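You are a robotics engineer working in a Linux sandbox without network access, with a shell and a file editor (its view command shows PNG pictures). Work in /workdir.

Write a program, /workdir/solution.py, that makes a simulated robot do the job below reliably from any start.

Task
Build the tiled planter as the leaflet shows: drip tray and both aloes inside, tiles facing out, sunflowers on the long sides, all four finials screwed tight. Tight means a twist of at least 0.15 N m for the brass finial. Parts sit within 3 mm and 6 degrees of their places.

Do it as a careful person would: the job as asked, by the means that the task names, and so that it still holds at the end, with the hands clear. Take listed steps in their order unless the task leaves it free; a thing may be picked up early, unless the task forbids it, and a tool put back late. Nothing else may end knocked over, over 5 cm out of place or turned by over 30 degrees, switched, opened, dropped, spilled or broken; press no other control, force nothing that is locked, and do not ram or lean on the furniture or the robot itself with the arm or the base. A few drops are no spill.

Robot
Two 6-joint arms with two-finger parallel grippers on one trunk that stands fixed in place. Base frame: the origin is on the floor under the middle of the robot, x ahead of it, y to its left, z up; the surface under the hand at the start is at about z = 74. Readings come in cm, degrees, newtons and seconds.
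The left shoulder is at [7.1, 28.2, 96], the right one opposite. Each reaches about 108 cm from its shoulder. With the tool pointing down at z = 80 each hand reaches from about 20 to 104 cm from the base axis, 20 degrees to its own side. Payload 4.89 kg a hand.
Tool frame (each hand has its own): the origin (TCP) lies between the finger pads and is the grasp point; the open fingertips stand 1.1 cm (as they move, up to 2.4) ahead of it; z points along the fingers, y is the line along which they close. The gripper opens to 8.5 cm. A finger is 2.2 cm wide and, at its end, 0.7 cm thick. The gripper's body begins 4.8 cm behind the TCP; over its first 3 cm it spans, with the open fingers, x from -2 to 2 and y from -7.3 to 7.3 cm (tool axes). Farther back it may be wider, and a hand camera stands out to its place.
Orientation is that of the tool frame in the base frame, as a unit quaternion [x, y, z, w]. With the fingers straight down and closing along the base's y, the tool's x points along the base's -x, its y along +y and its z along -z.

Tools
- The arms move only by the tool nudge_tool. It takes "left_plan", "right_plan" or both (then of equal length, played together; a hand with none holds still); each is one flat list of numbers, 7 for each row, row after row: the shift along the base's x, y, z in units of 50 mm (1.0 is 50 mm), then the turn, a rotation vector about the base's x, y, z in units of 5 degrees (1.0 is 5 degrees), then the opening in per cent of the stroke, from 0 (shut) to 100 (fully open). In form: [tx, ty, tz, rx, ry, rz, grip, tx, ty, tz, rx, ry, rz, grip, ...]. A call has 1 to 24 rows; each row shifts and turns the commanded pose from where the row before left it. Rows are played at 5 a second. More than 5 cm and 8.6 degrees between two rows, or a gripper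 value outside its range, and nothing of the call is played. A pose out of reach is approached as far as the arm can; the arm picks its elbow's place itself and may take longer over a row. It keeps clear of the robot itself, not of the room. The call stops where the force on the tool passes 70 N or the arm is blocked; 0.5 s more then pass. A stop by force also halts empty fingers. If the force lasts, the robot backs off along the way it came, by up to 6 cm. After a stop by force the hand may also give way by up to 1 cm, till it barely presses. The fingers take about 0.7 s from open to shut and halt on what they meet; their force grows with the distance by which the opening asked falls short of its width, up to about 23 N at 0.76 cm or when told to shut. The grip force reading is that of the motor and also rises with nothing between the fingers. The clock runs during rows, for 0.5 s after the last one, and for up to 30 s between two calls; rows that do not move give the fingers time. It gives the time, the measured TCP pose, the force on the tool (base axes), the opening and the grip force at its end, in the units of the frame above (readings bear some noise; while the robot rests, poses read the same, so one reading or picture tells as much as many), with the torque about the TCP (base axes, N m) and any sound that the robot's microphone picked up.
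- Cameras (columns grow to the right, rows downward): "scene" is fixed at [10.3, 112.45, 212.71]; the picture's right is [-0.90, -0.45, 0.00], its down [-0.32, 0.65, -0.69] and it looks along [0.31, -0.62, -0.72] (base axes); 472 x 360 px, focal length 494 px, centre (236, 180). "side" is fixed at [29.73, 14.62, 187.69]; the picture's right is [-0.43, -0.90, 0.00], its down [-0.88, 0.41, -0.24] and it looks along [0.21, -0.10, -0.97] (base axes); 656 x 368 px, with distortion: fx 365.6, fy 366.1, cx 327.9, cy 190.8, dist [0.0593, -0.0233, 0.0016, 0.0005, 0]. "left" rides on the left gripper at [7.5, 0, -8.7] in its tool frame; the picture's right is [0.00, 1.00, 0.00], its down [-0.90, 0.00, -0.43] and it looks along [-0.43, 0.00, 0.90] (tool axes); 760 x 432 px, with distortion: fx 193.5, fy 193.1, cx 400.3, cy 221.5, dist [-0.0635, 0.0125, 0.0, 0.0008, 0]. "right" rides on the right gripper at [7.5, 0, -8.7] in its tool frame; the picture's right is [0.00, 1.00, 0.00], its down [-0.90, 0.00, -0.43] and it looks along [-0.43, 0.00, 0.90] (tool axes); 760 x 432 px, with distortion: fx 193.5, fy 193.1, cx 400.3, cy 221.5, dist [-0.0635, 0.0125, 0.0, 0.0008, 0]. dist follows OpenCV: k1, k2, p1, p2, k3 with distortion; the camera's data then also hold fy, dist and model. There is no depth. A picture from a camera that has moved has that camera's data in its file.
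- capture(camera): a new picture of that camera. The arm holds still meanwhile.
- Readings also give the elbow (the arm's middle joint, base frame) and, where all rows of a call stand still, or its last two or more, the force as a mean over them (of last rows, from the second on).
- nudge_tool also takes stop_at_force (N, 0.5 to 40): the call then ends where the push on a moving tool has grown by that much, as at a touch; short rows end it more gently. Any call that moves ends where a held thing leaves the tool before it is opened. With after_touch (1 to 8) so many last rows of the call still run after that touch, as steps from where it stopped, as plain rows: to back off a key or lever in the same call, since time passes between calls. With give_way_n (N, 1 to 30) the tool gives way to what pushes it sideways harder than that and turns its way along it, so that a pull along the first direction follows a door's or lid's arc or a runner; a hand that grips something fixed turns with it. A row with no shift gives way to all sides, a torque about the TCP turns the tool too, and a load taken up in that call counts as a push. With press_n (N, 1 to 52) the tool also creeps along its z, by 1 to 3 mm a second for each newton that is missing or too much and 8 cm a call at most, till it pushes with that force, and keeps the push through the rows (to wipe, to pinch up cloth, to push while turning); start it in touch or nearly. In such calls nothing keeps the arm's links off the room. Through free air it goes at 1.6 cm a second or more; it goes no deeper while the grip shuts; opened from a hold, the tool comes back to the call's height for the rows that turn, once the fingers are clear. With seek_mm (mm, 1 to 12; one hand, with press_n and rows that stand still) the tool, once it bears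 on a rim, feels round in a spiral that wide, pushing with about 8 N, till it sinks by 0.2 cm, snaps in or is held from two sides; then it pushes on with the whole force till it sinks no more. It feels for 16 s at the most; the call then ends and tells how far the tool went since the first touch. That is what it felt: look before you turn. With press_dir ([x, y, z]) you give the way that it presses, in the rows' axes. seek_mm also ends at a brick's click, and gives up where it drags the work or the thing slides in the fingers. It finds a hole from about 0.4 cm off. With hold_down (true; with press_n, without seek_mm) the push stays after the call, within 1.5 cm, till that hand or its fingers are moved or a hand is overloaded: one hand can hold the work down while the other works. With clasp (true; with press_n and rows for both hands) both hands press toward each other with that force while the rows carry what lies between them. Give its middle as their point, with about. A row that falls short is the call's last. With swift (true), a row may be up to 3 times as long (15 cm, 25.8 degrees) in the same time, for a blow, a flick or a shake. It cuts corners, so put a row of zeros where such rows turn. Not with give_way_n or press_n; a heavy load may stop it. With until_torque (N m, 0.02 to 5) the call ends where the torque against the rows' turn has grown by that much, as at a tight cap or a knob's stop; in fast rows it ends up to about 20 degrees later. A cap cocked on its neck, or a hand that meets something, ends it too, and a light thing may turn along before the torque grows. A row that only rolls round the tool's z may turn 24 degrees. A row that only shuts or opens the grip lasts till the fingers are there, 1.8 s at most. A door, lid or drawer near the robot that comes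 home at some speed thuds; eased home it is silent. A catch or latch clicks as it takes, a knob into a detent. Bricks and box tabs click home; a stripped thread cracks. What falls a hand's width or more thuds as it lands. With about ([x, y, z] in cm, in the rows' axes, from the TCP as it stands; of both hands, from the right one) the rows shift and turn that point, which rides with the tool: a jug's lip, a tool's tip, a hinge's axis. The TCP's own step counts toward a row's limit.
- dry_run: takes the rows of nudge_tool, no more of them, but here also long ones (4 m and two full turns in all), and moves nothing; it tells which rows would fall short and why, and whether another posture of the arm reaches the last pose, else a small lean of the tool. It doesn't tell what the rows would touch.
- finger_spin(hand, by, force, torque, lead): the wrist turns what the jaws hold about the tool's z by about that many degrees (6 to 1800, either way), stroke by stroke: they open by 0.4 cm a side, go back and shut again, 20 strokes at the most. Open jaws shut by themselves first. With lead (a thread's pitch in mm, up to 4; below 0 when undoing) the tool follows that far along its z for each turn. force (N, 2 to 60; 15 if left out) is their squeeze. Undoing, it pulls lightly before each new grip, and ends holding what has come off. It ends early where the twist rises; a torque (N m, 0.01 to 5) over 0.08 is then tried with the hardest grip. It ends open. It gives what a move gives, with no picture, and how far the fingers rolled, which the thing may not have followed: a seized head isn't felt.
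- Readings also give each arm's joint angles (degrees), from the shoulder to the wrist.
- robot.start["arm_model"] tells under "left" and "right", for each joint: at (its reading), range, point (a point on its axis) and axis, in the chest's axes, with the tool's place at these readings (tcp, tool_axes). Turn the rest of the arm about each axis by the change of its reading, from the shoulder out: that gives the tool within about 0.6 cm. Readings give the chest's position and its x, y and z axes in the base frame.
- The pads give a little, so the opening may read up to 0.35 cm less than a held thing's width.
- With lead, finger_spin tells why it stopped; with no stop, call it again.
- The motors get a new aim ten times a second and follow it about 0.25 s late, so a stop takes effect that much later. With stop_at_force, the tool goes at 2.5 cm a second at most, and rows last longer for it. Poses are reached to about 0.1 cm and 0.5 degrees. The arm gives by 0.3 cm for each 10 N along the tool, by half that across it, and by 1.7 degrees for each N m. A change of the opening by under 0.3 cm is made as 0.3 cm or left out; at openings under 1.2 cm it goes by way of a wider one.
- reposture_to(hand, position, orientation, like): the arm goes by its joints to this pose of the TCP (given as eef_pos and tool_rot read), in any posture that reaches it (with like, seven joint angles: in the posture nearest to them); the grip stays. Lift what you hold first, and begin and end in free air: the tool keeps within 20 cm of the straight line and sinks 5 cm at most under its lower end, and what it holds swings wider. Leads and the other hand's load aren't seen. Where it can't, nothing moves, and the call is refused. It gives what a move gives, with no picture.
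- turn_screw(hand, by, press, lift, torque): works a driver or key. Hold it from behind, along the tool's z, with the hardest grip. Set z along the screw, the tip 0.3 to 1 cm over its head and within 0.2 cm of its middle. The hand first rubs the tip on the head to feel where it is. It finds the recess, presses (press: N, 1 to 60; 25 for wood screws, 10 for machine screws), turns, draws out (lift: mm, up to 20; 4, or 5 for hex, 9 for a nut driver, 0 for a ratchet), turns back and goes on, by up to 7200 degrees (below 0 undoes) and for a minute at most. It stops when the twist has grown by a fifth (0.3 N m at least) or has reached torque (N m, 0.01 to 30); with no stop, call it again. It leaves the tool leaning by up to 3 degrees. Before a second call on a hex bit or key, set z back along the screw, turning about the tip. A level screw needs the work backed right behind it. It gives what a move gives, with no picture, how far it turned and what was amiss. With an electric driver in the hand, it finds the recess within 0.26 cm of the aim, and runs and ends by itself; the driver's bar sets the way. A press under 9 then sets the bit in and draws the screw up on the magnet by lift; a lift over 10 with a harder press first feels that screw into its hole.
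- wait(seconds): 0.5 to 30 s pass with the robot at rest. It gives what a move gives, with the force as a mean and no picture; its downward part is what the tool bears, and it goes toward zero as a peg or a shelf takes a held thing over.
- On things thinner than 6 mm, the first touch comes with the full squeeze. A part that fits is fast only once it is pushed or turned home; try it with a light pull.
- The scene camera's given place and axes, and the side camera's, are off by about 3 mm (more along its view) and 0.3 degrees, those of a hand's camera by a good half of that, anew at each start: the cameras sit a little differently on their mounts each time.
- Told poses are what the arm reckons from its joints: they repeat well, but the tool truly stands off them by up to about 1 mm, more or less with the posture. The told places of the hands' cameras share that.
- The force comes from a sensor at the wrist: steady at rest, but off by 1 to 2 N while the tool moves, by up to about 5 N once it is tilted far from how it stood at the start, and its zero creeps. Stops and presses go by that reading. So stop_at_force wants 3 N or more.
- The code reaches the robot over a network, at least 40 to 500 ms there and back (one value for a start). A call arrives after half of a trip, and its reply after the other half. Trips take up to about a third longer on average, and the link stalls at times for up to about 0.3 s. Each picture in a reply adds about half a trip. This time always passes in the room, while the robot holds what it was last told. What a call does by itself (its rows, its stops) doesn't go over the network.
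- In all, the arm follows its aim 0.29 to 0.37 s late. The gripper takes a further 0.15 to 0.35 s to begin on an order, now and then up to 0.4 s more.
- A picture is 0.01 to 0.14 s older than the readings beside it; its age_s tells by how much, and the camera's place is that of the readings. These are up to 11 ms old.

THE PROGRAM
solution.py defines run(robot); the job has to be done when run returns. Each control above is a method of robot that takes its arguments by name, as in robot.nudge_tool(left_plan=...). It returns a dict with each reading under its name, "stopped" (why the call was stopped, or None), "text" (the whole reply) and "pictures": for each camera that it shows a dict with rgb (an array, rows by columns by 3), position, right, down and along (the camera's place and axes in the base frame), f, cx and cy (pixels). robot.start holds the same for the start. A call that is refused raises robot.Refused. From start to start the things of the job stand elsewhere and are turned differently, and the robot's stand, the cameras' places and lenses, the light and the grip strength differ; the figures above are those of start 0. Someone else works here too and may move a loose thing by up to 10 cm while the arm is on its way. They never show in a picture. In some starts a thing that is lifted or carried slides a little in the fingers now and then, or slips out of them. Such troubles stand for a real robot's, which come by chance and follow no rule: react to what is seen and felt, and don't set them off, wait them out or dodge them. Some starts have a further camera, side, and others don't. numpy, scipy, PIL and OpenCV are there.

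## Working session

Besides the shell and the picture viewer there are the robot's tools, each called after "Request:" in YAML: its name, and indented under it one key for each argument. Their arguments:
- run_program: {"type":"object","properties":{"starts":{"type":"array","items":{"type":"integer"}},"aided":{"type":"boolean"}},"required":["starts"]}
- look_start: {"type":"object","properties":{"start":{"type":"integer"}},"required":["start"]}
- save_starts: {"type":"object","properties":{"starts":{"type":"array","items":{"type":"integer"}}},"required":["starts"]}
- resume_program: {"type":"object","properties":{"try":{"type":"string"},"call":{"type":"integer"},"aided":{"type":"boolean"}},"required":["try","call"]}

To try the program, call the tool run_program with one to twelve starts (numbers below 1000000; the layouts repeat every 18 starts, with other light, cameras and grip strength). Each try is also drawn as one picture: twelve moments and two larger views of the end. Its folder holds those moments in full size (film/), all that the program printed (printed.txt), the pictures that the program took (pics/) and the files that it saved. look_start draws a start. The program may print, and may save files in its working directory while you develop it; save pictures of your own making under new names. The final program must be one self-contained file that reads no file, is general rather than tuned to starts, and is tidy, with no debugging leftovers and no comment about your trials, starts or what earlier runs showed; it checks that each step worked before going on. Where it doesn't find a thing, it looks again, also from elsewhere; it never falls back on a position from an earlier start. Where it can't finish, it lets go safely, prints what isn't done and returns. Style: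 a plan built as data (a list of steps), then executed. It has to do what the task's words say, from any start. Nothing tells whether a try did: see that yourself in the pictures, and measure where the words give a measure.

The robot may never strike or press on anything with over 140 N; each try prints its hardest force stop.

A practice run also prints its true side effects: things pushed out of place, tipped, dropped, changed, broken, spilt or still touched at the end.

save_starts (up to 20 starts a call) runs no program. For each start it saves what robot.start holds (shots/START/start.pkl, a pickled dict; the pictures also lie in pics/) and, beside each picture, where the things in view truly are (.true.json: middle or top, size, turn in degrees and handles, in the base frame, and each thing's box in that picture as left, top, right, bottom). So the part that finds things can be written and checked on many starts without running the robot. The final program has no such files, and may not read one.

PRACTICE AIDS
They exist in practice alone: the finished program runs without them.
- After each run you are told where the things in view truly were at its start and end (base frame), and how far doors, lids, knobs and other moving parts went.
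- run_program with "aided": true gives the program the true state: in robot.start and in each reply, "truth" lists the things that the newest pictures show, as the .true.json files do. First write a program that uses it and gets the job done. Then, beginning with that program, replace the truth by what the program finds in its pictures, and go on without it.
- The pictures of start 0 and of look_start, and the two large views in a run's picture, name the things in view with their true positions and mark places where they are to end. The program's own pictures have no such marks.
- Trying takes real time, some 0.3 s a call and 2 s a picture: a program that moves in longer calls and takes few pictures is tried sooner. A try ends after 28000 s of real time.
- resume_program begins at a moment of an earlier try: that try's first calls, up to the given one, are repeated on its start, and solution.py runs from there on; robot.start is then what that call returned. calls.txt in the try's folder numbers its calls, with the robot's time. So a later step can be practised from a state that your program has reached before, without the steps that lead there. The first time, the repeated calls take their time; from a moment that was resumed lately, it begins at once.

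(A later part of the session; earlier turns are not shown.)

```bash
cd /workdir; cat src/30_vision* src/35_finding*
```

```text
# ---------------------------------------------------------------------------------------------
# Pictures
# ---------------------------------------------------------------------------------------------

WOOD = 4.88, 0.31, 0.34
TONE_UNIT = np.float32(1 / 4000)


class View:
    """A picture with its camera. `mount` corrects the told camera pose; `screens` block the view."""

    def __init__(self, picture, mount=None, screens=()):
        left, _, right = np.linalg.svd(np.array([picture[k] for k in ("right", "down", "along")]).T)
        self.told = shift(*picture["position"])
        self.told[:3, :3] = left @ right
        self.focal = np.array([picture["f"], picture.get("fy", picture["f"])])
        self.centre = np.array([picture["cx"], picture["cy"]]) - 0.5
        self.lens = np.asarray(picture.get("dist", np.zeros(5)), float)
        self.mount = np.eye(4) if mount is None else mount
        logs = np.log(cv2.GaussianBlur(np.float32(picture["rgb"]), (0, 0), 0.6) + 25.0)
        red, green, blue = np.moveaxis(logs, -1, 0)
        self.image = np.int16(np.dstack([(red + green + blue) / 3, 1.6 * (red - green),
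                                         0.8 * ((red + green) / 2 - blue)]) / TONE_UNIT)
        self.screened = self.cover(screens)

    @property
    def pose(self):
        return self.told @ self.mount

    @property
    def eye(self):
        return self.pose[:3, 3]

    def project(self, points):
        """Pixels of points; those behind the camera or far to its side come out off the picture."""
        local = apply(inverse(self.pose), points)
        depth = np.maximum(local[..., 2], 1e-3)
        x, y = local[..., 0] / depth, local[..., 1] / depth
        k1, k2, p1, p2, k3 = self.lens
        r = np.minimum(x * x + y * y, 7.0)
        gain = 1 + r * (k1 + r * (k2 + r * k3))
        bent = np.stack([x * gain + 2 * p1 * x * y + p2 * (r + 2 * x * x),
                         y * gain + 2 * p2 * x * y + p1 * (r + 2 * y * y)], -1)
        return np.clip(bent * self.focal + self.centre, -1e4, 1e4)

    def cover(self, bodies):
        """The mask of the pixels that bodies may cover."""
        mask = np.zeros(self.image.shape[:2], np.uint8)
        for body in bodies:
            for solid in body.shape.solids:
                points = apply(body.pose, solid.outline_points)
                points = points[(points - self.eye) @ self.pose[:3, 2] > 0.5]
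                if len(points) > 2:
                    hull = cv2.convexHull(np.round(self.project(points)).astype(np.int32))
                    cv2.fillConvexPoly(mask, hull, 255)
        return cv2.dilate(mask, np.ones((5, 5), np.uint8))

    def shows(self, pixels, mask=None, border=2):
        """Whether pixels lie in the picture and off a mask, by default that of the screens."""
        size = np.array(self.image.shape[1::-1])
        inside = np.all((pixels >= border) & (pixels < size - 1 - border), axis=-1)
        return inside & (self.sample(self.screened if mask is None else mask, pixels) == 0)

    def tones(self, pixels):
        """Brightness, redness and yellowness, on a logarithmic scale."""
        return self.sample(self.image, pixels) * TONE_UNIT

    def wood(self):
        spots = lattice(np.arange(45, 100, 1.5), np.arange(-55, 55, 1.5), [TABLE])
        pixels = self.project(spots[unit(self.eye - spots)[:, 2] > 0.35])
        tones = self.tones(pixels[self.shows(pixels)])
        wood = tones[(tones[:, 1] > 0.14) & (tones[:, 2] > 0.2)]
        return np.float32(np.median(wood if len(wood) > 20 else [WOOD], axis=0))

    def tints(self, pixels):
        """The tones, less those of the table's wood."""
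        return self.tones(pixels) - self.wood

    @staticmethod
    def sample(image, pixels):
        flat = pixels.reshape(-1, 2).astype(np.float32)
        grid = np.pad(flat, ((0, 1024 - len(flat) % 1024), (0, 0))).reshape(-1, 1024, 2)
        values = cv2.remap(image, grid, None, cv2.INTER_LINEAR, borderMode=cv2.BORDER_REPLICATE)
        return values.reshape(-1, *image.shape[2:])[:len(flat)].reshape(
            *pixels.shape[:-1], *image.shape[2:])


# ---------------------------------------------------------------------------------------------
# Fitting shapes to the edges in pictures
# ---------------------------------------------------------------------------------------------

class Trace:
    """The visible edge points of a body in a view, and the picture's edges across each of them."""

    PEAKS = 5
    FAINT = 0.035

    def __init__(self, body, view, reach, others=()):
        self.body, self.view = body, view
        eye = view.eye
        points, tangents, weights = body.shape.outline(apply(inverse(body.pose), eye))
        world = apply(body.pose, points)
        pixels = view.project(world)
        along = view.project(apply(body.pose, points + 0.01 * tangents)) - pixels
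        seen = view.shows(pixels, border=4) & ~body.hides(world, eye, 0.02)
        for other in others:
            seen[seen] = ~other.hides(world[seen], eye, 0.03)
        self.points, self.pixels, along = points[seen], pixels[seen], along[seen]
        pitch = np.linalg.norm(along, axis=1) * EDGE_STEP / 0.01
        self.weights = weights[seen] * np.minimum(pitch / 3.0, 1.5)
        along = unit(along)
        self.across = along[:, ::-1] * [1, -1]
        self._find_edges(along, reach)

    def _find_edges(self, along, reach):
        steps = np.arange(-reach - 1.5, reach + 1.6, 0.5)
        line = self.pixels[:, None] + steps[:, None] * self.across[:, None]
        tones = sum(self.view.tones(line + k * along[:, None]) for k in (-1.5, 0.0, 1.5)) / 3
        slope = np.linalg.norm(tones[:, 3:] - tones[:, :-3], axis=-1)
        before, here, after = slope[:, :-2], slope[:, 1:-1], slope[:, 2:]
        peak = (here >= before) & (here > after)
        where = steps[1:-4] + 0.75 + 0.25 * (before - after) / np.minimum(
            before - 2 * here + after, -1e-9)
        strength = np.where(peak, here ** 2 / (here ** 2 + self.FAINT ** 2), 0.0)
        strength *= np.sqrt(here / np.maximum(slope.max(1, initial=0), 1e-6)[:, None])
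        best = np.argsort(-strength, axis=1)[:, :self.PEAKS]
        self.offsets = np.take_along_axis(np.where(peak, where, 0.0), best, 1)
        self.strengths = np.take_along_axis(strength, best, 1)

    def moved(self):
        """How far each point has gone across its edge since the picture was searched."""
        pixels = self.view.project(apply(self.body.pose, self.points))
        return np.einsum("ij,ij->i", pixels - self.pixels, self.across)


class Freedom:
    """A pose that a fit may change. `spread` is the prior along `axes`; 0 holds an axis fast."""

    def __init__(self, holders, field, spread, axes=None):
        self.holders, self.field = holders, field
        first = getattr(holders[0], field)
        self.axes = first if axes is None else axes
        self.offset = inverse(self.axes) @ first
        self.spread = np.asarray(spread, float)
        self.free = self.spread > 0
        self.size = int(self.free.sum())

    def set(self, values):
        step = np.zeros(6)
        step[self.free] = values * self.spread[self.free]
        pose = nudged(self.axes, step) @ self.offset
        for holder in self.holders:
            setattr(holder, self.field, pose)


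class Fit:
    """Moves the free poses till the bodies' edges lie on the pictures' edges."""

    def __init__(self, pairs, freedoms, others=(), reach=(7, 3, 2), search=None):
        self.freedoms = freedoms
        self.values = np.zeros(sum(freedom.size for freedom in freedoms))
        self.score, self.support = 0.0, 0.0
        self.doubt = np.concatenate([freedom.spread[freedom.free] for freedom in freedoms])
        for count, width in enumerate(reach):
            self.traces = [Trace(body, view, width, [o for o in others if o is not body])
                           for body, view in pairs]
            if sum(len(trace.points) for trace in self.traces) < 12:
                return
            self._round(width, search if count == 0 else None)

    def _set(self, values):
        ends = np.cumsum([freedom.size for freedom in self.freedoms])
        for freedom, end in zip(self.freedoms, ends):
            freedom.set(values[end - freedom.size:end])

    def _moved(self, values):
        self._set(values)
        return np.concatenate([trace.moved() for trace in self.traces])

    def _round(self, width, search):
        offsets, strengths, weights = (np.concatenate([getattr(t, name) for t in self.traces])
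                                       for name in ("offsets", "strengths", "weights"))
        count = len(self.values)
        slopes = np.stack([self._moved(self.values + 0.01 * row) / 0.01 for row in np.eye(count)], 1)

        def agreement(step, blur):
            misses = offsets - (slopes @ step)[:, None]
            return strengths * np.exp(-0.5 * (misses / blur) ** 2)

        step = np.zeros(count)
        if search is not None:
            step = max(search, key=lambda s: weights @ agreement(s, 1.1).max(1))
        widest = 1.2 if search is not None else max(width / 2.5, 0.7)
        for blur in np.geomspace(widest, 0.6, 12):
            shares = agreement(step, blur)
            shares /= shares.sum(1, keepdims=True) + 0.25
            shares *= weights[:, None] / (blur ** 2 + 0.6)
            normal = slopes.T @ (slopes * shares.sum(1)[:, None]) + np.eye(count)
            step = np.linalg.solve(normal, slopes.T @ (shares * offsets).sum(1) - self.values)
        self.support = weights.sum()
        self.score = weights @ agreement(step, 0.7).max(1) / self.support
        spread = np.concatenate([freedom.spread[freedom.free] for freedom in self.freedoms])
        self.doubt = np.sqrt(np.diag(np.linalg.inv(normal))) * spread
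        self.values = self.values + step
        self._set(self.values)


# ---------------------------------------------------------------------------------------------
# Finding things on the table
# ---------------------------------------------------------------------------------------------

# Ranges of brightness, redness and yellowness, relative to the table's wood.
COLOURS = {
    "wood": [((-0.8, 0.4), (-0.14, 0.2), (-0.14, 0.14))],
    "walnut": [((-3, -0.4), (-0.3, 0.14), (-0.4, 0.04))],
    "cream": [((0.2, 3), (-0.33, -0.07), (-0.29, -0.05))],
    "zinc": [((-0.7, 0.7), (-0.6, -0.28), (-0.6, -0.26))],
    "paper": [((0.1, 3), (-0.5, -0.18), (-0.5, -0.22))],
    "plant": [((-1.2, 0.4), (0.26, 2), (-0.1, 0.3)), ((-1.5, 0.3), (-2, -0.46), (-0.13, 0.25))],
    "brass": [((-1.2, 1.5), (-0.3, 0.3), (0.12, 2))],
    "sunflower": [((-1.5, 0.5), (-2, -0.36), (-0.17, 2)), ((-1.5, 1), (-2, 0.2), (0.17, 2))],
    "daisy": [((-1.5, 0.5), (-1.0, -0.05), (-2, -0.36))],
}
MOTIFS = {"sunflower": 4, "daisy": 2}
CELL = 0.3
FAIR_FIT, PRESENT, GOOD_FIT = 0.4, 0.42, 0.62


def likeness(tints, colour):
    """From 0 to 1: how well tints match a colour."""
    softness = np.float32([0.2, 0.08, 0.08])
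    return np.max([np.clip(0.5 + np.minimum(tints - low, high - tints) / softness, 0, 1).min(-1)
                   for low, high in (np.float32(ranges).T for ranges in COLOURS[colour])], axis=0)


def edge_field(images):
    """Edges as complex numbers: the doubled direction, with a length that saturates at 1."""
    slopes = [cv2.Sobel(image, cv2.CV_32F, 0, 1) + 1j * cv2.Sobel(image, cv2.CV_32F, 1, 0)
              for image in images]
    return sum(slope ** 2 for slope in slopes) / (sum(abs(slope) ** 2 for slope in slopes) + 0.08)


def resting(x, y, yaw, stance):
    return placed(x, y, TABLE, yaw) @ stance.pose


def guesses(kind, stances, x, y, yaw):
    return [Thing(kind, resting(x, y, yaw + stance.period * k / stance.starts, stance))
            for stance in stances for k in range(stance.starts)]


def overlaps(thing, others):
    inner = thing.middle + 0.6 * (thing.skin[::3] - thing.middle)
    return any(np.mean(other.distance(inner) < 0) > 0.1 for other in neighbours(thing, others))


def level_axes(body):
    """Axes like the room's, through the middle of a body."""
    return shift(*body.middle)


def best_views(body, views, count):
    def worth(view):
        shown = view.shows(view.project(body.skin[::7])).mean()
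        return shown ** 2 / np.linalg.norm(view.eye - body.middle)
    return [view for view in sorted(views, key=worth, reverse=True)[:count] if worth(view) > 0]


def neighbours(body, bodies):
    return [other for other in bodies if other is not body and
            np.linalg.norm(other.middle - body.middle) < body.shape.radius + other.shape.radius + 14]


def stance_of(thing):
    """The stance that a thing is nearest to."""
    return min(thing.kind.stances or BASE.stances,
               key=lambda stance: abs(stance.pose[2, 2] - abs(thing.pose[2, 2])))


def resting_freedom(body, spread, sway=0.0):
    """The freedom of a thing on the table; `sway` allows for the arm's errors in height and tilt."""
    twist = min(np.degrees(spread / np.linalg.norm(np.ptp(body.corners, axis=0)[:2])) * 2.5, 20)
    if not stance_of(body).period:
        twist = 0
    return Freedom([body], "pose", [spread, spread, sway, 2 * sway, 2 * sway, twist], level_axes(body))


def search_grid(freedom):
    """Steps to try along a freedom's first two axes."""
    steps = np.linspace(-1.5, 1.5, 9)
    return np.pad(lattice(steps, steps), ((0, 0), (0, freedom.size - 2)))


def fit_resting(body, views, others, spread, reach):
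    freedom = resting_freedom(body, spread)
    return Fit([(body, view) for view in views], [freedom], neighbours(body, others), reach,
               search_grid(freedom))


def best_guess(trials, views, others, spread=0.4, reach=(6, 3, 2)):
    scores = [fit_resting(thing, views, others, spread, reach).score for thing in trials]
    return max(scores), trials[np.argmax(scores)]


def rack_under(tiles):
    """The rack lies under the row of tiles, across them."""
    middles = np.array([tile.middle for tile in tiles])
    along = np.linalg.svd(middles[:, :2] - middles[:, :2].mean(0))[2][0]
    ends = middles[[np.argmin(middles[:, :2] @ along), np.argmax(middles[:, :2] @ along)]]
    return Thing(RACK, placed(*ends.mean(0)[:2], TABLE, np.degrees(np.arctan2(*along[::-1]))))


def paint_shares(pose, views, others):
    """For the face of a tile that looks along the pose's -y: the share of each motif's colours,
    and how well the face is seen (0 to 1)."""
    face = lattice(np.linspace(-3.2, 3.2, 15), [-TILE_HALF_DEPTH], np.linspace(0.6, 7.0, 15))
    points = apply(pose, face)
    shares, total = np.zeros(len(MOTIFS)), 0.0
    for view in views:
        pixels, sight = view.project(points), view.eye - points
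        facing = unit(sight) @ -pose[:3, 1]
        shown = view.shows(pixels) & (facing > 0.25)
        for other in others:
            shown[shown] = ~other.hides(points[shown], view.eye, -0.1)
        weights = (facing * 400 / np.sum(sight ** 2, 1))[shown]
        tints = view.tints(pixels[shown])
        shares += [weights @ likeness(tints, motif) for motif in MOTIFS]
        total += weights.sum()
    return shares / (total + 3), total / (total + 3)


def read_motif(tile, views, others):
    """Names a tile's flower if it shows, and turns the tile's pose so that -y is the painted face."""
    poses = tile.pose, tile.pose @ turn(z=180)
    shares = np.array([paint_shares(pose, views, neighbours(tile, others))[0] for pose in poses])
    side, motif = np.unravel_index(shares.argmax(), shares.shape)
    note(f"   motif {shares.round(2).tolist()}", 2)  # dev
    if shares.max() > 0.15 + np.sort(shares, axis=None)[-2]:
        tile.motif, tile.pose = list(MOTIFS)[motif], poses[side]


class Board:
    """A part of the table as seen from above, pieced together from several views."""

    def __init__(self, views, xs, ys):
        self.views = views
        self.xs, self.ys = np.arange(*xs, CELL), np.arange(*ys, CELL)
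        self.size = len(self.xs), len(self.ys)

    def masks(self, known):
        return [view.screened | view.cover(known) for view in self.views]

    def layer(self, height, cue, masks):
        """The mean over the views of a cue at a height, and the views' total weight."""
        points = lattice(self.xs, self.ys, [TABLE + height]).astype(np.float32)
        total, weights = 0.0, 0.0
        for view, mask in zip(self.views, masks):
            sight = view.eye - points
            steep = sight[:, 2] / np.linalg.norm(sight, axis=1)
            near = steep > 0.38
            pixels = np.full((len(points), 2), -9.0)
            pixels[near] = view.project(points[near])
            weight = (view.shows(pixels, mask) * steep ** 2).reshape(self.size)
            tints = view.tints(pixels).reshape(*self.size, 3)
            if cue == "edges":
                weight = cv2.erode(weight, np.ones((3, 3)))
                total = total + weight * edge_field(cv2.split(tints))
            else:
                total = total + weight * likeness(tints, cue)
            weights = weights + weight
        return total / (weights + 0.1), weights

    @staticmethod
    def stencil(kind, stance, height, yaw):
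        """What the cue should look like around the thing's place, at one height."""
        count = int((kind.shape.radius + 3) / CELL)
        steps = np.arange(-count, count + 1) * CELL
        points = apply(inverse(turn(z=yaw) @ stance.pose), lattice(steps, steps, [height]))
        inside = (kind.shape.distance(points) < 0).reshape(len(steps), -1).astype(np.float32)
        if stance.cue == "edges":
            field = edge_field([cv2.GaussianBlur(inside, (0, 0), 0.7)])
            return field / abs(field).sum()
        around = cv2.dilate(inside, np.ones((9, 9))) - cv2.dilate(inside, np.ones((3, 3)))
        return inside / inside.sum() - 0.6 * around / around.sum()

    def peaks(self, kind, stance, masks, tabletop):
        """The likeliest places of a kind in a stance, as (evidence, x, y, yaw)."""
        layers = [self.layer(height, stance.cue, masks)[0] for height in stance.heights]
        margin = int((kind.shape.radius + 3) / CELL)
        padded = [fft.next_fast_len(n + margin) for n in self.size]
        spectra = [fft.fft2(layer.astype(np.complex64), padded) for layer in layers]
        pitch = min(15, 40 / kind.shape.radius + 1.5)
        yaws = np.arange(0, stance.period, pitch) if stance.period and stance.starts == 1 else [0]
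        best, best_yaw = np.full(self.size, -1.0), np.zeros(self.size)
        for yaw in yaws:
            product = sum(spectrum * fft.fft2(self.stencil(kind, stance, height, yaw), padded).conj()
                          for spectrum, height in zip(spectra, stance.heights))
            score = np.roll(fft.ifft2(product).real, margin, (0, 1))[:self.size[0], :self.size[1]]
            best_yaw[score > best] = yaw
            best = np.maximum(best, score)
        best /= len(layers)
        best[tabletop.room(lattice(self.xs, self.ys)).reshape(self.size) == 0] = 0
        apart = max(11, 2 * int(np.ptp(kind.shape.corners[:, :2], axis=0).min() / CELL * 0.8) + 1)
        i, j = np.nonzero((best == ndimage.maximum_filter(best, min(apart, 31))) & (best > 0.1))
        return sorted(zip(best[i, j], self.xs[i], self.ys[j], best_yaw[i, j]), reverse=True)

    def find(self, kind, count, known, stances, tabletop):
        """Up to `count` things of a kind that aren't among the known ones, the surest first."""
        masks = self.masks(known)
        candidates = []
        for stance in stances if count else ():
            for evidence, x, y, yaw in self.peaks(kind, stance, masks, tabletop)[:count + 7]:
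                trials = guesses(kind, [stance], x, y, yaw)
                score, thing = best_guess(trials, best_views(trials[0], self.views, 4), known)
                candidates.append((score + evidence, score, thing))
        found = []
        for _, score, thing in sorted(candidates, key=lambda candidate: -candidate[0]):
            note(f"   {kind.name} {score:.2f} {_ - score:.2f} {thing.middle.round(1)}", 2)  # dev
            if len(found) < count and score > FAIR_FIT and not overlaps(thing, known + found):
                found.append(thing)
        for tile in found if kind is TILE else ():
            read_motif(tile, self.views, known + found)
        return found

    def find_leaflet(self):
        """The leaflet's foot is a line with paper behind it, and wood before it and at its ends."""
        paper, wood = (np.float32(self.layer(0.0, cue, self.masks([]))[0])
                       for cue in ("paper", "wood"))
        steps = np.arange(-90, 91) * CELL
        places = []
        for yaw in np.arange(-30, 31, 3.0):
            u, v, _ = apply(turn(z=-yaw), lattice(steps, steps, [0])).T.reshape(3, len(steps), -1)
            along = abs(v) < LEAFLET_HALF_WIDTH
            strips = [(paper - wood, along & (abs(u - 1.5) < 1.5)), (wood, along & (abs(u + 1) < 1)),
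                      (wood, ~along & (abs(v) < LEAFLET_HALF_WIDTH + 3) & (abs(u - 1.5) < 1.5))]
            score = np.prod([cv2.filter2D(image, -1, np.float32(strip / strip.sum())).clip(0)
                             for image, strip in strips], axis=0)
            i, j = np.unravel_index(score.argmax(), self.size)
            places.append((score[i, j], self.xs[i], self.ys[j], yaw))
        _, x, y, yaw = max(places)
        leaflet = Thing(LEAFLET, placed(x, y, TABLE, yaw))
        note(f"leaflet {show(leaflet.pose)} {_:.2f}", 2)  # dev
        fit = fit_resting(leaflet, self.views, [], 0.8, (8, 4, 3))
        note(f"leaflet {show(leaflet.pose)} {fit.score:.2f}", 2)  # dev
        return [leaflet] if fit.score > FAIR_FIT / 2 else []


class Tabletop:
    """The table's top, the wall at its right end, and the clutter at its back."""

    CLUTTER_HEIGHT = 12.0

    def __init__(self, board):
        self.origin = np.array([board.xs[0], board.ys[0]])
        wood, weights = board.layer(0.0, "wood", board.masks([]))
        patches, _ = ndimage.label(ndimage.binary_opening((wood > 0.4) & (weights > 0.25), iterations=3))
        sizes = np.bincount(patches.ravel())
        rows, columns = np.nonzero((patches > 0) & (sizes[patches] > 0.1 * sizes[1:].max()))
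        top = cv2.fillConvexPoly(np.zeros(board.size, np.uint8),
                                 cv2.convexHull(np.int32(np.c_[columns, rows])), 1)
        self.depth = ndimage.distance_transform_edt(np.pad(top, 1))[1:-1, 1:-1] * CELL
        self.wall = board.ys[int(np.percentile(columns, 0.2))] - 1.5
        self.back_rows = board.xs > board.xs[int(np.percentile(rows, 0.5))] + 40
        self.clutter = np.zeros(board.size, np.float32)

    def find_clutter(self, board, known):
        wood, weights = board.layer(0.0, "wood", board.masks(known))
        clutter = ndimage.binary_opening((weights > 0.25) & (wood < 0.25), iterations=4)
        clutter &= self.back_rows[:, None] & (board.ys > self.wall + 3)
        self.clutter = np.float32(clutter * (TABLE + self.CLUTTER_HEIGHT))

    def room(self, points):
        """How far points are from the edge of the top."""
        cells = (np.moveaxis(points[..., :2], -1, 0).reshape(2, -1) - self.origin[:, None]) / CELL
        return ndimage.map_coordinates(self.depth, cells, order=0).reshape(points.shape[:-1])
```

```bash
cd /workdir; cat dev/ed.py dev/lg.sh dev/ev.sh dev/lib.py dev/build.py dev/ins.py dev/p1.py dev/t7.py dev/t6.py dev/v1.py; ls dev runs | head -120
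```

```text
def sub(f,a,b,cnt=1):
    f='/workdir/src/'+f; s=open(f).read(); assert s.count(a)>=1,(f,a); open(f,'w').write(s.replace(a,b,cnt))
def between(f,a,b,new):
    f='/workdir/src/'+f; s=open(f).read(); i=s.index(a); j=s.index(b,i) if b else len(s); open(f,'w').write(s[:i]+new+s[j:])
#!/bin/sh
# lg.sh run [from] [to] : compact log without commands and search candidates
grep -v '^\[[0-9]* c[0-9]* p[0-9]*\]    ' /workdir/runs/$1/log.txt | sed -e 's/; the commanded pose is now the measured one//; s/doubt \[[^]]*\]//; s/^\[[0-9]* c\([0-9]*\) p[0-9]*\]/\1/; s/, /,/g; s/support [0-9]* //; s/-0\.0\([],]\)/0\1/g; s/\([[,]\)0\.0\([],]\)/\10\2/g; s/\([[,]\)0\.0\([],]\)/\10\2/g' | cut -c1-${W:-170} | sed -n "${2:-1},${3:-400}p"
#!/bin/sh
# ev.sh run pattern before after : compact log around the n-th match
W=${W:-190} /workdir/dev/lg.sh $1 1 5000 | grep -B${3:-8} -A${4:-3} -m${5:-1} "$2"
import sys,time,glob,json; sys.path.insert(0,'/workdir/dev')
from ld import *
for _f in sorted(glob.glob('/workdir/src/*.py')): exec(compile(open(_f).read(),_f,'exec'))
def tool(r,h=None):
    h=h or r['cam']; T=shift(*r['read'][h+'_eef_pos']); T[:3,:3]=Rotation.from_quat(r['read'][h+'_tool_rot']).as_matrix(); return T
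def views(run,pat,mount=None):
    vs=[]
    for r in load(run,pat):
        v=View(r['pic'],mount,[Body(gripper(round(r['read'][r['cam']+'_opening'],1)),tool(r))]); v.cam=r["cam"]; v.rgb=r["pic"]["rgb"]; vs.append(v)
    return vs
def rname(i): return ('011_start%d' if i<9 else '012_start%d')%i
def truth(i):
    t={}
    for f in glob.glob(f'/workdir/shots/{i}/pics/*.true.json'):
        for o in json.load(open(f))['things']: t[(o['name'],tuple(o['centre']))]=o
    return list(t.values())
def draw(v,bodies,S=4,pad=15,others=(),crop=True):
    tr=[Trace(b,v,2,[o for o in others if o is not b]) for b in bodies]; px=np.vstack([t.pixels for t in tr])
    if not len(px): return np.zeros((8,8,3),np.uint8)
    lo=np.maximum(px.min(0)-pad,0).astype(int); hi=(px.max(0)+pad).astype(int)
    if not crop: lo=np.array([0,0]); hi=np.array([760,432])
    im=up(v.rgb[lo[1]:hi[1],lo[0]:hi[0]],S)
    for p in px: cv2.circle(im,tuple(np.round(((p-lo+.5)*S-.5)*8).astype(int)),5,(0,255,255),-1,cv2.LINE_AA,3)
    return im
import pickle as _pk
from PIL import Image as _Im
class _FakeArm:
    def __init__(s,name,read,rec):
        s.name=name; s.read=read; s.aim,s.grip,s.mount=rec[:3]; s.load=None; s.grasp=None
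    @property
    def pose(s):
        T=shift(*s.read[s.name+'_eef_pos']); T[:3,:3]=Rotation.from_quat(s.read[s.name+'_tool_rot']).as_matrix(); return T
    @property
    def opening(s): return float(np.clip(s.read[s.name+'_opening'],0,STROKE))
    @property
    def fingers(s): return Body(gripper(round(s.opening, 1)), s.pose)
def look(run,n):
    """returns (builder-like, arm, view, dump) for look n of a run"""
    d=_pk.load(open(f'/workdir/runs/{run}/look{n:04d}.pkl','rb'))
    fs=sorted(glob.glob(f'/workdir/runs/{run}/pics/*_{d["cam"]}.png'))
    told,focal,centre,lens=d['view']
    best=None
    for f in fs:
        j=json.load(open(f[:-4]+'.json')); e=np.linalg.norm(np.array(j['position'])-told[:3,3])+1e-4*abs(int(f.split('/')[-1].split('_')[0])-n)
        if best is None or e<best[0]: best=(e,f)
    rgb=np.array(_Im.open(best[1]).convert('RGB'))
    arms=[_FakeArm(nm,d['read'],r) for nm,r in zip(('left','right'),d['arms'])]
    b=Builder(arms); _dev_load(b,d)
    arm=arms[d['cam']=='right']
    pic={'rgb':rgb,'right':told[:3,0],'down':told[:3,1],'along':told[:3,2],'position':told[:3,3],'f':focal[0],'fy':focal[1],'cx':centre[0]+.5,'cy':centre[1]+.5,'dist':lens}
    o=arms[d["cam"]!="right"]; v=View(pic,arm.mount,[arm.fingers,o.fingers,Body(HOUSING,o.pose)]); v.file=best[1]; v.rgb=rgb
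    _STATE['truth']=d.get('truth')
    return b,arm,v,d
import glob,sys,re
final='final' in sys.argv
extra=[a for a in sys.argv[1:] if a.endswith('.py')]
parts=[]
for f in sorted(glob.glob('/workdir/src/*.py'))+extra:
    s=open(f).read()
    if final: s='\n'.join(l for l in s.split('\n') if not l.endswith('# dev'))
    if s.strip(): parts.append(s.strip('\n'))
cfg=[a for a in sys.argv[1:] if a.startswith('{')]
if cfg and not final: parts.append('_CFG.update(%s)'%cfg[0])
open('/workdir/solution.py','w').write('\n\n\n'.join(parts)+'\n')
import re,sys,glob,numpy as np,collections
from scipy.spatial.transform import Rotation as R
pat=sys.argv[1]; kind=sys.argv[2]; verbose=len(sys.argv)>3
cnt=collections.Counter()
for f in sorted(glob.glob(f'/workdir/runs/{pat}*/log.txt')):
    L=[l for l in open(f)]; row=[]
    for i,l in enumerate(L):
        m=re.match(r'\[\d+ c(\d+) p\d+\]   insert (.*?) left (\S+) lateral \[(.*?)\]',l)
        if not m or m.group(2).split()[-1]!=kind: continue
        prev=[x for x in L[i-5:i] if '  seek' in x]
        if prev: continue
        left=float(m.group(3))
        if left<0.6: row.append('.'); cnt['clean']+=1; continue
        c=[x for x in L[i-4:i] if 'nudge' in x]
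        g=lambda x:(np.array(eval(re.search(r' F(\[.*?\])',x).group(1))),np.array(eval(re.search(r' M(\[.*?\])',x).group(1))))
        rv=eval(re.search(r'\](\[.*?\]) o',c[-1]).group(1)); Rm=R.from_rotvec(rv,degrees=True).as_matrix()
        (F1,M1),(F0,M0)=g(c[-1]),g(c[-2]); dF=Rm.T@(F1-F0); dM=Rm.T@(M1-M0)
        sk=next((x for x in L[i:i+4] if '  seek' in x),''); nx=next((x for x in L[i+1:i+8] if '  insert' in x),'')
        l2=float(re.search(r'left (\S+)',nx).group(1)) if nx else -9
        lat=re.search(r'lateral \[(.*?)\]',nx); lat=Rm.T@np.r_[[float(x) for x in lat.group(1).split()],0] if lat else np.zeros(3)
        ok=l2<1.0; cnt['seek ok' if ok else 'fail']+=1; row.append('s' if ok else 'F')
        if verbose: print(f.split('/')[-2][-2:],m.group(1),'left %.2f Fz %.1f M %.2f %.2f -> %.2f lat %.2f %.2f'%(left,dF[2],dM[0],dM[1],l2,*lat[:2]),re.sub(r'\d+\.?\d*','#',sk.split('seek',1)[1])[:45] if sk else '')
    if not verbose: print(f.split('/')[-2][-2:],''.join(row),end=' | ')
print(dict(cnt))
from lib import *
from lib import _LEVEL
KIND={k.name:k for k in(BASE,TRAY,ALOE,POST,TILE,FRAME,FINIAL,RACK,LEAFLET)}
class R: Refused=Exception
def world(i):
    r=R(); r.start=pickle.load(open(f'/workdir/shots/{i}/start.pkl','rb')); link=Link(r)
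    P=Planner([Arm(link,n) for n in('left','right')])
    th,top=pickle.load(open(f'/workdir/dev/world{i}.pkl','rb'))
    P.tabletop=Tabletop.__new__(Tabletop); P.tabletop.__dict__=top
    for n,p,m in th:
        t=Thing(KIND[n],p); t.motif=m; P.things.append(t)
    ts=sorted(P.of_kind(TILE),key=lambda t:t.middle[0])
    for t,m in zip(ts,'SDSSDS'): t.motif={'S':'sunflower','D':'daisy'}[m]
    return P
def bring(P,t,goal,out,once=False):
    for k in range(4):
        t0=time.time(); leg=P.route(t,goal,detour=once)
        if not leg.pick: out.append('NONE:%s@%s'%(t.name,t.middle[:2].round())); t.pose=goal.pose; return
        arm=leg.pick.arm; tool=t.pose@leg.pick.hand
        put=P.options(leg.place,P.terrain([t]),release_opening,leg.place.entry+2,[leg.pick.grasp],[arm])[arm,0]
        if VERB or leg.place is not goal or leg.cost>7.5 and t.kind not in(TILE,ALOE,FINIAL) or leg.cost>12: out.append('%s:%s%d>%d%s c%.0f%s%s'%(t.kind.name[:3],arm.name[0].upper(),lean_of(tool),lean_of(leg.place.pose@put.hand),'' if leg.place is goal else '@%d,%d'%tuple(leg.place.middle[:2]),leg.cost,' d%.1f'%put.drop if put.drop else '',' %.0fs'%(time.time()-t0) if time.time()-t0>4 else ''))
        t.pose=leg.place.pose
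        if leg.place is goal or once: return
VERB='-v' in sys.argv
if __name__=='__main__':
  for i in [int(a) for a in sys.argv[1:] if a.isdigit()]:
    t0=time.time(); P=world(i); out=[]; _LEVEL[0]=0
    base=P.of_kind(BASE)[0]; P.reserved=P.site(); site=P.reserved[-1]
    out.append('site %s/%d (%.0fs)'%((site-base.pose)[:2,3].round(1),wrap(yaw_of(site)-yaw_of(base.pose)),time.time()-t0))
    for t in P.standing([base]):
        if P.intrudes(t,P.reserved):
            seat=next((s for s in SEATS if s.kind is t.kind),None)
            if seat is None: out.append('FIXED '+t.name); continue
            goal=Place(seat.kind,site@seat.pose,None,*seat[2:5]); out.append('|clear'); 
            bp=base.pose; bring(P,t,goal,out,True)
    if np.abs(site-base.pose).max()>.1: out.append('|'); bring(P,base,Place(BASE,site),out)
    P.reserved=[base.pose]
    for s in SEATS:
        goal=Place(s.kind,s.pose,base,*s[2:5])
        t=min((t for t in P.of_kind(s.kind) if t.seat is None and t.motif==s.motif),key=lambda t:min(P.direct(t,goal).cost,50)+np.linalg.norm(t.middle-goal.middle)/20)
        bring(P,t,goal,out); t.seat=s
        if s is SEATS[12] or s is SEATS[14]:
            cs=[]
            for p in P.of_kind(POST):
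                o=P.options(Place(POST,p.pose),P.terrain([p]),approach_opening,4,SQUARING); cs.append('%.0f'%min([x.cost for x in o.values()],default=99))
            out.append('SQ '+','.join(cs))
    print(i,'%.0fs'%(time.time()-t0),'; '.join(out),flush=True)
from lib import *
b,arm,v,d=look('016_start36',493)
b.tabletop=Tabletop.__new__(Tabletop); b.tabletop.__dict__=pickle.load(open('/workdir/runs/016_start36/top.pkl','rb'))[0]
T=b.terrain(); seat=SEATS[15]; P=b.base.pose@seat.pose
for y in (0,0.7,1.4,2.0):
  for lean in (0,8,12,17,22,30):
    gs=pinches((0,y,0.6),X,2.2,biting(0.4 if lean else .3,2.2,(lean,))); out=set()
    for g in gs:
        pts=apply(P@g.pose,gripper(release_opening(g)).skin)[None]
        out.add('%+d:'%np.degrees(np.arcsin(-g.pose[1,2]))+'/'.join('%.1f'%T.shortfall(pts,m)[0] for m in(0.05,0.2,0.5)))
    print(y,sorted(out),end=' ')
  print()
from lib import *
import re,os
def lying(t):
    R=turn(y=90+t); p=shift(z=0)@R@shift(z=-1.4); p[2,3]-=apply(p,FINIAL.shape.corners)[:,2].min(); return p
for run in sys.argv[1:]:
    L=open(f'/workdir/runs/{run}/log.txt').read(); seen=set(); row=[]
    for m in re.finditer(r'c(\d+) p\d+\]   refit finial (\[.*?\])(\[.*?\])',L):
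        n=int(m.group(1)); at=eval(m.group(2))
        if n in seen or n<50 or at[2]>74.1: continue
        seen.add(n); b,arm,v,d=look(run,n)
        c=apply(shift(*at)@turn(*eval(m.group(3))),[0,0,1.4]); me=min(b.things,key=lambda t:np.linalg.norm(t.middle-c)); others=[t for t in b.things if t is not me]; out=[]
        for name,P,N in [('up',np.eye(4),1)]+[(t,lying(t),12) for t in(0,20)]:
            tr=[Thing(FINIAL,placed(c[0],c[1],TABLE,360*j/N)@P) for j in range(N)]
            s,t=best_guess(tr,[v],others,0.3,(10,4,2)); out.append('%d'%(100*s))
        row.append('%d:'%n+'/'.join(out))
    print(run[-2:],' '.join(row),flush=True)
from lib import *
# v1.py out kind run:n ...   crops around the things of a kind nearest to the tool
ims=[]
for a in sys.argv[3:]:
    run,n=a.split(':'); run=run if '_' in run else R+run; R=run[:9]
    b,arm,v,d=look(run,int(n))
    t=min([t for t in b.things if t.kind.name==sys.argv[2]],key=lambda t:np.linalg.norm(t.middle[:2]-arm.pose[:2,3]))
    c=v.project(t.middle); r=int(max(30,1.5*t.shape.radius*193/np.linalg.norm(t.middle-v.eye))); S=max(1,round(130/r))
    lo=np.maximum(c-r,0).astype(int); hi=(c+r).astype(int); im=up(v.rgb[lo[1]:hi[1],lo[0]:hi[0]],S).copy()
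    for p in Trace(t,v,2,[o for o in b.things if o is not t]).pixels: cv2.circle(im,tuple(np.round(((p-lo+.5)*S-.5)*8).astype(int)),4,(0,255,255),-1,cv2.LINE_AA,3)
    cv2.putText(im,run[-2:]+':'+n,(2,12),0,.45,(255,0,0),1); ims.append(im)
H=max(i.shape[0] for i in ims); W=max(i.shape[1] for i in ims); k=max(1,min(len(ims),1150//W))
ims=[np.pad(i,((0,H-i.shape[0]),(0,W-i.shape[1]),(0,0))) for i in ims]; ims+=[np.zeros_like(ims[0])]*(-len(ims)%k)
_Im=__import__('PIL.Image').Image.fromarray(np.vstack([np.hstack(ims[i:i+k]) for i in range(0,len(ims),k)])); _Im.save('/workdir/v/'+sys.argv[1]+'.png')
dev:
__pycache__
basic.py
bias.py
build.py
c1.py
dim.py
e1.py
e2.py
ed.py
ev.sh
f1.py
f2.py
f3.py
g1.py
geo.py
hold.py
ins.py
ld.py
lg.sh
lib.py
log.txt
m1.py
m2.py
m3.py
mount0.npy
o1.txt
o2.txt
p1.py
p2.py
py.py
survey2.py
sv.py
t1.py
t2.py
t3.py
t4.py
t5.py
t6.py
t7.py
v1.py
world0.pkl
world1.pkl
world10.pkl
world11.pkl
world12.pkl
world13.pkl
world14.pkl
world15.pkl
world16.pkl
world17.pkl
world2.pkl
world3.pkl
world4.pkl
world5.pkl
world6.pkl
world7.pkl
world8.pkl
world9.pkl

runs:
002_start0
003_start0
004_start0
005_start0
006_start0
007_start0
008_start0
009_start0
009_start1
009_start2
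009_start3
009_start4
009_start5
009_start6
009_start7
009_start8
010_start10
010_start11
010_start12
010_start13
010_start14
010_start15
010_start16
010_start17
010_start9
011_start0
011_start1
011_start2
011_start3
011_start4
011_start5
011_start6
011_start7
011_start8
012_start10
012_start11
012_start12
012_start13
012_start14
012_start15
012_start16
012_start17
012_start9
013_start0
014_start0
015_start19
015_start20
015_start21
015_start22
015_start23
015_start24
015_start25
015_start26
015_start27
015_start28
015_start29
015_start30
016_start31
016_start32
```

```bash
cd /workdir/dev; pkill -f mon.txt; export OMP_NUM_THREADS=1 OPENBLAS_NUM_THREADS=1; python3 ins.py 016 tile; python3 ins.py 016 post; python3 ins.py 016 frame v;  python3 ins.py 016 tile v | head -40
```

```text
31 .Fs | 32 ..sFs....Fss | 33  | 34 .s...F.. | 35 ..s... | 36 .s..ss | 37 s....s | 38 ....F... | 39 ss...s | 40 F.F.sF.F.F.sss.F.. | 41 .F.....s | 42 sF.ss... | {'clean': 53, 'fail': 13, 'seek ok': 23}
31 ..s..sss | 32 Fss..ss | 33 .s..Fs | 34 s.s.F.s | 35 ss..ss | 36 .s..ss | 37 ss..s. | 38 .s...s | 39 ss...s | 40 ss..s. | 41 sFF...ss | 42 ss..ss | {'clean': 35, 'seek ok': 38, 'fail': 5}
32 669 left 3.10 Fz 0.1 M -0.13 -0.01 -> 0.13 lat 0.03 -0.03  stopped in row # (right hand): it sank and b
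34 531 left 0.93 Fz -1.4 M 0.10 -0.07 -> -0.11 lat 0.04 -0.03  stopped in row # (right hand): it sank and b
35 467 left 2.25 Fz -2.4 M 0.17 -0.07 -> 1.11 lat -0.02 -0.06  stopped in row # (right hand): it sank and b
35 501 left 1.95 Fz -1.2 M 0.01 -0.02 -> -0.06 lat 0.05 0.09  stopped in row # (right hand): it sank and b
39 467 left 1.14 Fz -0.5 M 0.15 -0.03 -> -0.03 lat 0.06 -0.05  stopped in row # (right hand): it sank and b
41 626 left 1.84 Fz 0.2 M 0.01 -0.09 -> -0.16 lat 0.02 0.05  stopped in row # (right hand): it sank and b
{'seek ok': 5, 'fail': 1, 'clean': 5}
31 420 left 7.74 Fz -1.2 M -0.06 0.10 -> 7.69 lat -0.08 0.09  None lateral [ #  -#  #]

31 429 left 2.44 Fz -0.7 M -0.13 0.12 -> 0.17 lat -0.42 -0.04  stopped in row # (left hand): it sank and be
32 382 left 7.70 Fz -1.2 M -0.11 -0.09 -> 0.02 lat 0.21 -0.01  None lateral [ # -#  #]

32 405 left 8.78 Fz -1.1 M -0.13 -0.13 -> 4.81 lat 0.87 0.04  stopped in row # (left hand): it sank and be
32 414 left 0.86 Fz -1.1 M 0.04 -0.00 -> 0.32 lat -0.05 -0.16  None lateral [# #  #]

32 541 left 7.62 Fz -2.1 M -0.02 0.12 -> 7.05 lat -0.38 -0.05  None lateral [ # -#  #]

32 550 left 1.90 Fz -0.4 M -0.05 -0.09 -> 0.11 lat -0.04 0.03  stopped in row # (right hand): it sank and b
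32 579 left 7.69 Fz -1.2 M -0.05 -0.00 -> -0.01 lat -0.10 -0.24  None lateral [ # -# -#  ]

34 325 left 7.30 Fz -1.4 M -0.07 -0.03 -> -0.13 lat 0.20 0.01  stopped in row # (left hand): it sank and be
34 431 left 7.67 Fz -2.1 M -0.02 0.13 -> 7.46 lat -0.05 0.00  None lateral [ # -#  #]

35 324 left 7.69 Fz -1.2 M -0.00 0.02 -> -0.02 lat 0.25 0.11  None lateral [-#  # -#]

36 286 left 7.52 Fz 0.7 M -0.04 0.02 -> -0.02 lat 0.13 0.02  stopped in row # (left hand): it sank and be
36 403 left 7.21 Fz -1.1 M -0.04 0.02 -> -0.48 lat 0.27 0.20  None lateral [-#  #  -#]

36 424 left 7.13 Fz 0.3 M 0.11 0.06 -> -0.46 lat 0.08 0.10  None lateral [-#  # -#]

37 268 left 7.29 Fz -1.7 M -0.12 -0.00 -> -0.13 lat 0.20 -0.07  stopped in row # (left hand): it sank and be
37 429 left 7.90 Fz -1.5 M 0.06 0.01 -> 0.21 lat 0.15 -0.18  None lateral [# # #]

38 392 left 7.63 Fz -0.8 M -0.00 -0.09 -> 7.14 lat -0.19 0.20  None lateral [-#  #   #]

39 297 left 7.27 Fz -1.1 M -0.00 -0.09 -> -0.14 lat 0.25 -0.08  stopped in row # (left hand): it sank and be
39 319 left 7.54 Fz 0.2 M -0.02 0.03 -> -0.03 lat 0.37 -0.05  stopped in row # (left hand): it sank and be
39 424 left 7.69 Fz -1.6 M -0.01 0.08 -> 0.03 lat 0.16 0.09  stopped in row # (left hand): it sank and be
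40 260 left 7.62 Fz -0.9 M -0.04 -0.07 -> 6.88 lat -0.53 0.03  None lateral [-#  #  #]

40 296 left 7.66 Fz -1.4 M 0.01 0.04 -> 7.04 lat -0.44 0.21  stopped in row # (left hand): it sank and be
40 332 left 6.77 Fz -0.9 M 0.03 0.06 -> -0.60 lat -0.09 0.56  None lateral [-#  # -# ]

40 357 left 7.69 Fz -0.9 M 0.09 0.08 -> 7.66 lat -0.17 -0.07  None lateral [-# -#  #]

40 391 left 7.67 Fz -1.8 M 0.06 0.02 -> 4.32 lat -0.77 -0.09  None lateral [#  # #]
```

```bash
cd /workdir/dev; grep -h SETBACK ../runs/016_start*/log.txt | sed -e 's/^\[[^]]*\] SETBACK//; s/[0-9] of [0-9]//' | cut -c1-110 | sort | uniq -c | sort -rn; grep -h "  spin" ../runs/016_start*/log.txt | sed -e 's/^\[[^]]*\]//; s/z [0-9.]*$//' | cut -c1-150 | sort | uniq -c; W=150 ./ev.sh 016_start31 "could not be told" 22 0
```

```text
      9  fit sunflower tile : the sunflower tile does not go in 
      8  screw on finial : the fingers missed the finial 
      7  screw on finial : the finial does not go in 
      7  fit frame : the base was not found again 
      5  screw on finial : the finial can't be set down as it is held 
      5  fit post : there is no way to bring the post to its place 
      5  fit post : the post does not go in 
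      4  screw on finial : the finial did not come tight 
      4  fit sunflower tile : the flowers on the tiles could not be told apart 
      4  fit daisy tile : the daisy tile does not go in 
      3  stand the base within reach: the finial can't be set down as it is held 
      3  screw on finial : the finial slipped out of the fingers 
      2  fit post : the post slipped out of the fingers 
      2  fit post : the post does not sit right 
      2  fit frame : the frame is not to be seen in its place 
      1  stand the base within reach: the finial slipped out of the fingers 
      1  stand the base within reach: the base did not arrive at its site 
      1  fit frame : the frame slipped out of the fingers 
      1  fit frame : the frame does not go in 
      1  fit daisy tile : the right arm was stopped: it fell short of its aim 
      1  fit daisy tile : the daisy tile slipped out of the fingers 
      1  fit aloe : the aloe slipped out of the fingers 
     45    spin None 
      1    spin the grip shut on nothing 
     15    spin the twist at the wrist rose to the torque asked for 
403 take sunflower tile [63.51,13.48,74.8][0,0,-90.1] left lean 20 cost 8.1 to [65.79,1.63,76.32][0,0,137.9]
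406   refit sunflower tile [63.49,13.59,74.8][0,0,-90.0] moved [-0.11,-0.02,0][0,0,0.1] score 0.78 TRUTH d[-0.01,0.09,0] yaw 0 tilt 0/0
411   grasp opening 0.72 of 0.68 err [0,0.04,0.08][-0.1,-0.2,0.1] F [1.2 0.  1.1]
414   hold sunflower tile [0,0.03,0][-0.1,0,0.3] foot [ 0.01  0.04 -0.  ] score 0.77 TRUTH d[0.03,0,0.35] yaw -0 tilt 4/0
414   hold sunflower tile [0.1,0.03,0.2][-0.1,4.4,0.3] foot [0.67 0.04 0.24] score 0.89 TRUTH d[-0.28,0.28,0.34] yaw -0 tilt 4/5
414   base [66.12,-4.83,74.0][0,0,137.9] moved [0,0,0][0,0,0] z -0.04 score 0.51 TRUTH d[-0.18,0.07,0.05] yaw -0 tilt 0/0
414   base [66.37,-4.94,74.0][0,0,137.4] moved [-0.26,-0.08,0][0,0,-0.5] z -0.04 score 0.51 TRUTH d[0.07,-0.04,0.05] yaw -1 tilt 0/0
416   hold sunflower tile [0,0.01,0][0,0.1,0.1] foot [ 0.01  0.01 -0.  ] score 0.81 TRUTH d[0.02,0.02,0.29] yaw 0 tilt 4/0
416   hold sunflower tile [0.21,0.01,-0.18][0,2.5,0.1] foot [ 0.54  0.01 -0.15] score 0.96 TRUTH d[-0.19,0.21,0.61] yaw 0 tilt 4/3
416   base [66.34,-4.89,74.0][0,0,137.6] moved [0.06,-0.02,0][0,0,0.2] z 0.02 score 0.55 TRUTH d[0.04,0.01,0.05] yaw -0 tilt 0/0
420   insert sunflower tile left 7.74 lateral [-0.02 -0.01] F [ 1.2 -0.4  0.4] TRUTH d[-0.01,0.05,0.26] yaw -0 tilt 4/0
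421   seek None lateral [ 0.1  -0.01  7.69]
422   insert sunflower tile left 7.69 lateral [0.12 0.01] F [-1.7  0.6  1.8] TRUTH d[-0.09,0.08,0.33] yaw -0 tilt 5/0
422 SETBACK fit sunflower tile 2 of 4: the sunflower tile does not go in 
425   hold sunflower tile [0.02,-0.04,0.01][0.2,0,-0.6] foot [ 0.03 -0.05  0.01] score 0.74 TRUTH d[0.06,0.14,0.34] yaw 1 tilt 5/0
425   hold sunflower tile [0.11,-0.04,0][0.2,0.2,-0.6] foot [ 0.14 -0.05 -0.  ] score 0.83 TRUTH d[0.06,0.23,0.39] yaw 1 tilt 5/0
425   refit rack [65.46,13.51,74.0][0,0,0] moved [-0.06,-0.02,0][0,0,0] score 0.70 
429   insert sunflower tile left 2.44 lateral [-0.06 -0.03] F [ 0.4 -0.5  1.2] TRUTH d[-0.01,0.09,0.35] yaw -0 tilt 5/0
430   seek stopped in row 4 (left hand): it sank and bears again,or is held from two sides lateral [-0.06 -0.43  0.17]
431   insert sunflower tile left 0.17 lateral [-0.04 -0.45] F [-0.3  1.7  8.3] TRUTH d[-0.02,-0.24,0.17] yaw 0 tilt 1/1
440 found sunflower tile at [43.53,19.71,74.8][0,0,89.3] TRUTH d[-11.97,6.21,0] yaw -1 tilt 0/0
443 MISMATCH sunflower tile [63.5,13.3,78.6] yaw 90.0 tilt 0 by 3.9
457 SETBACK fit sunflower tile 2 of 4: the flowers on the tiles could not be told apart 
```

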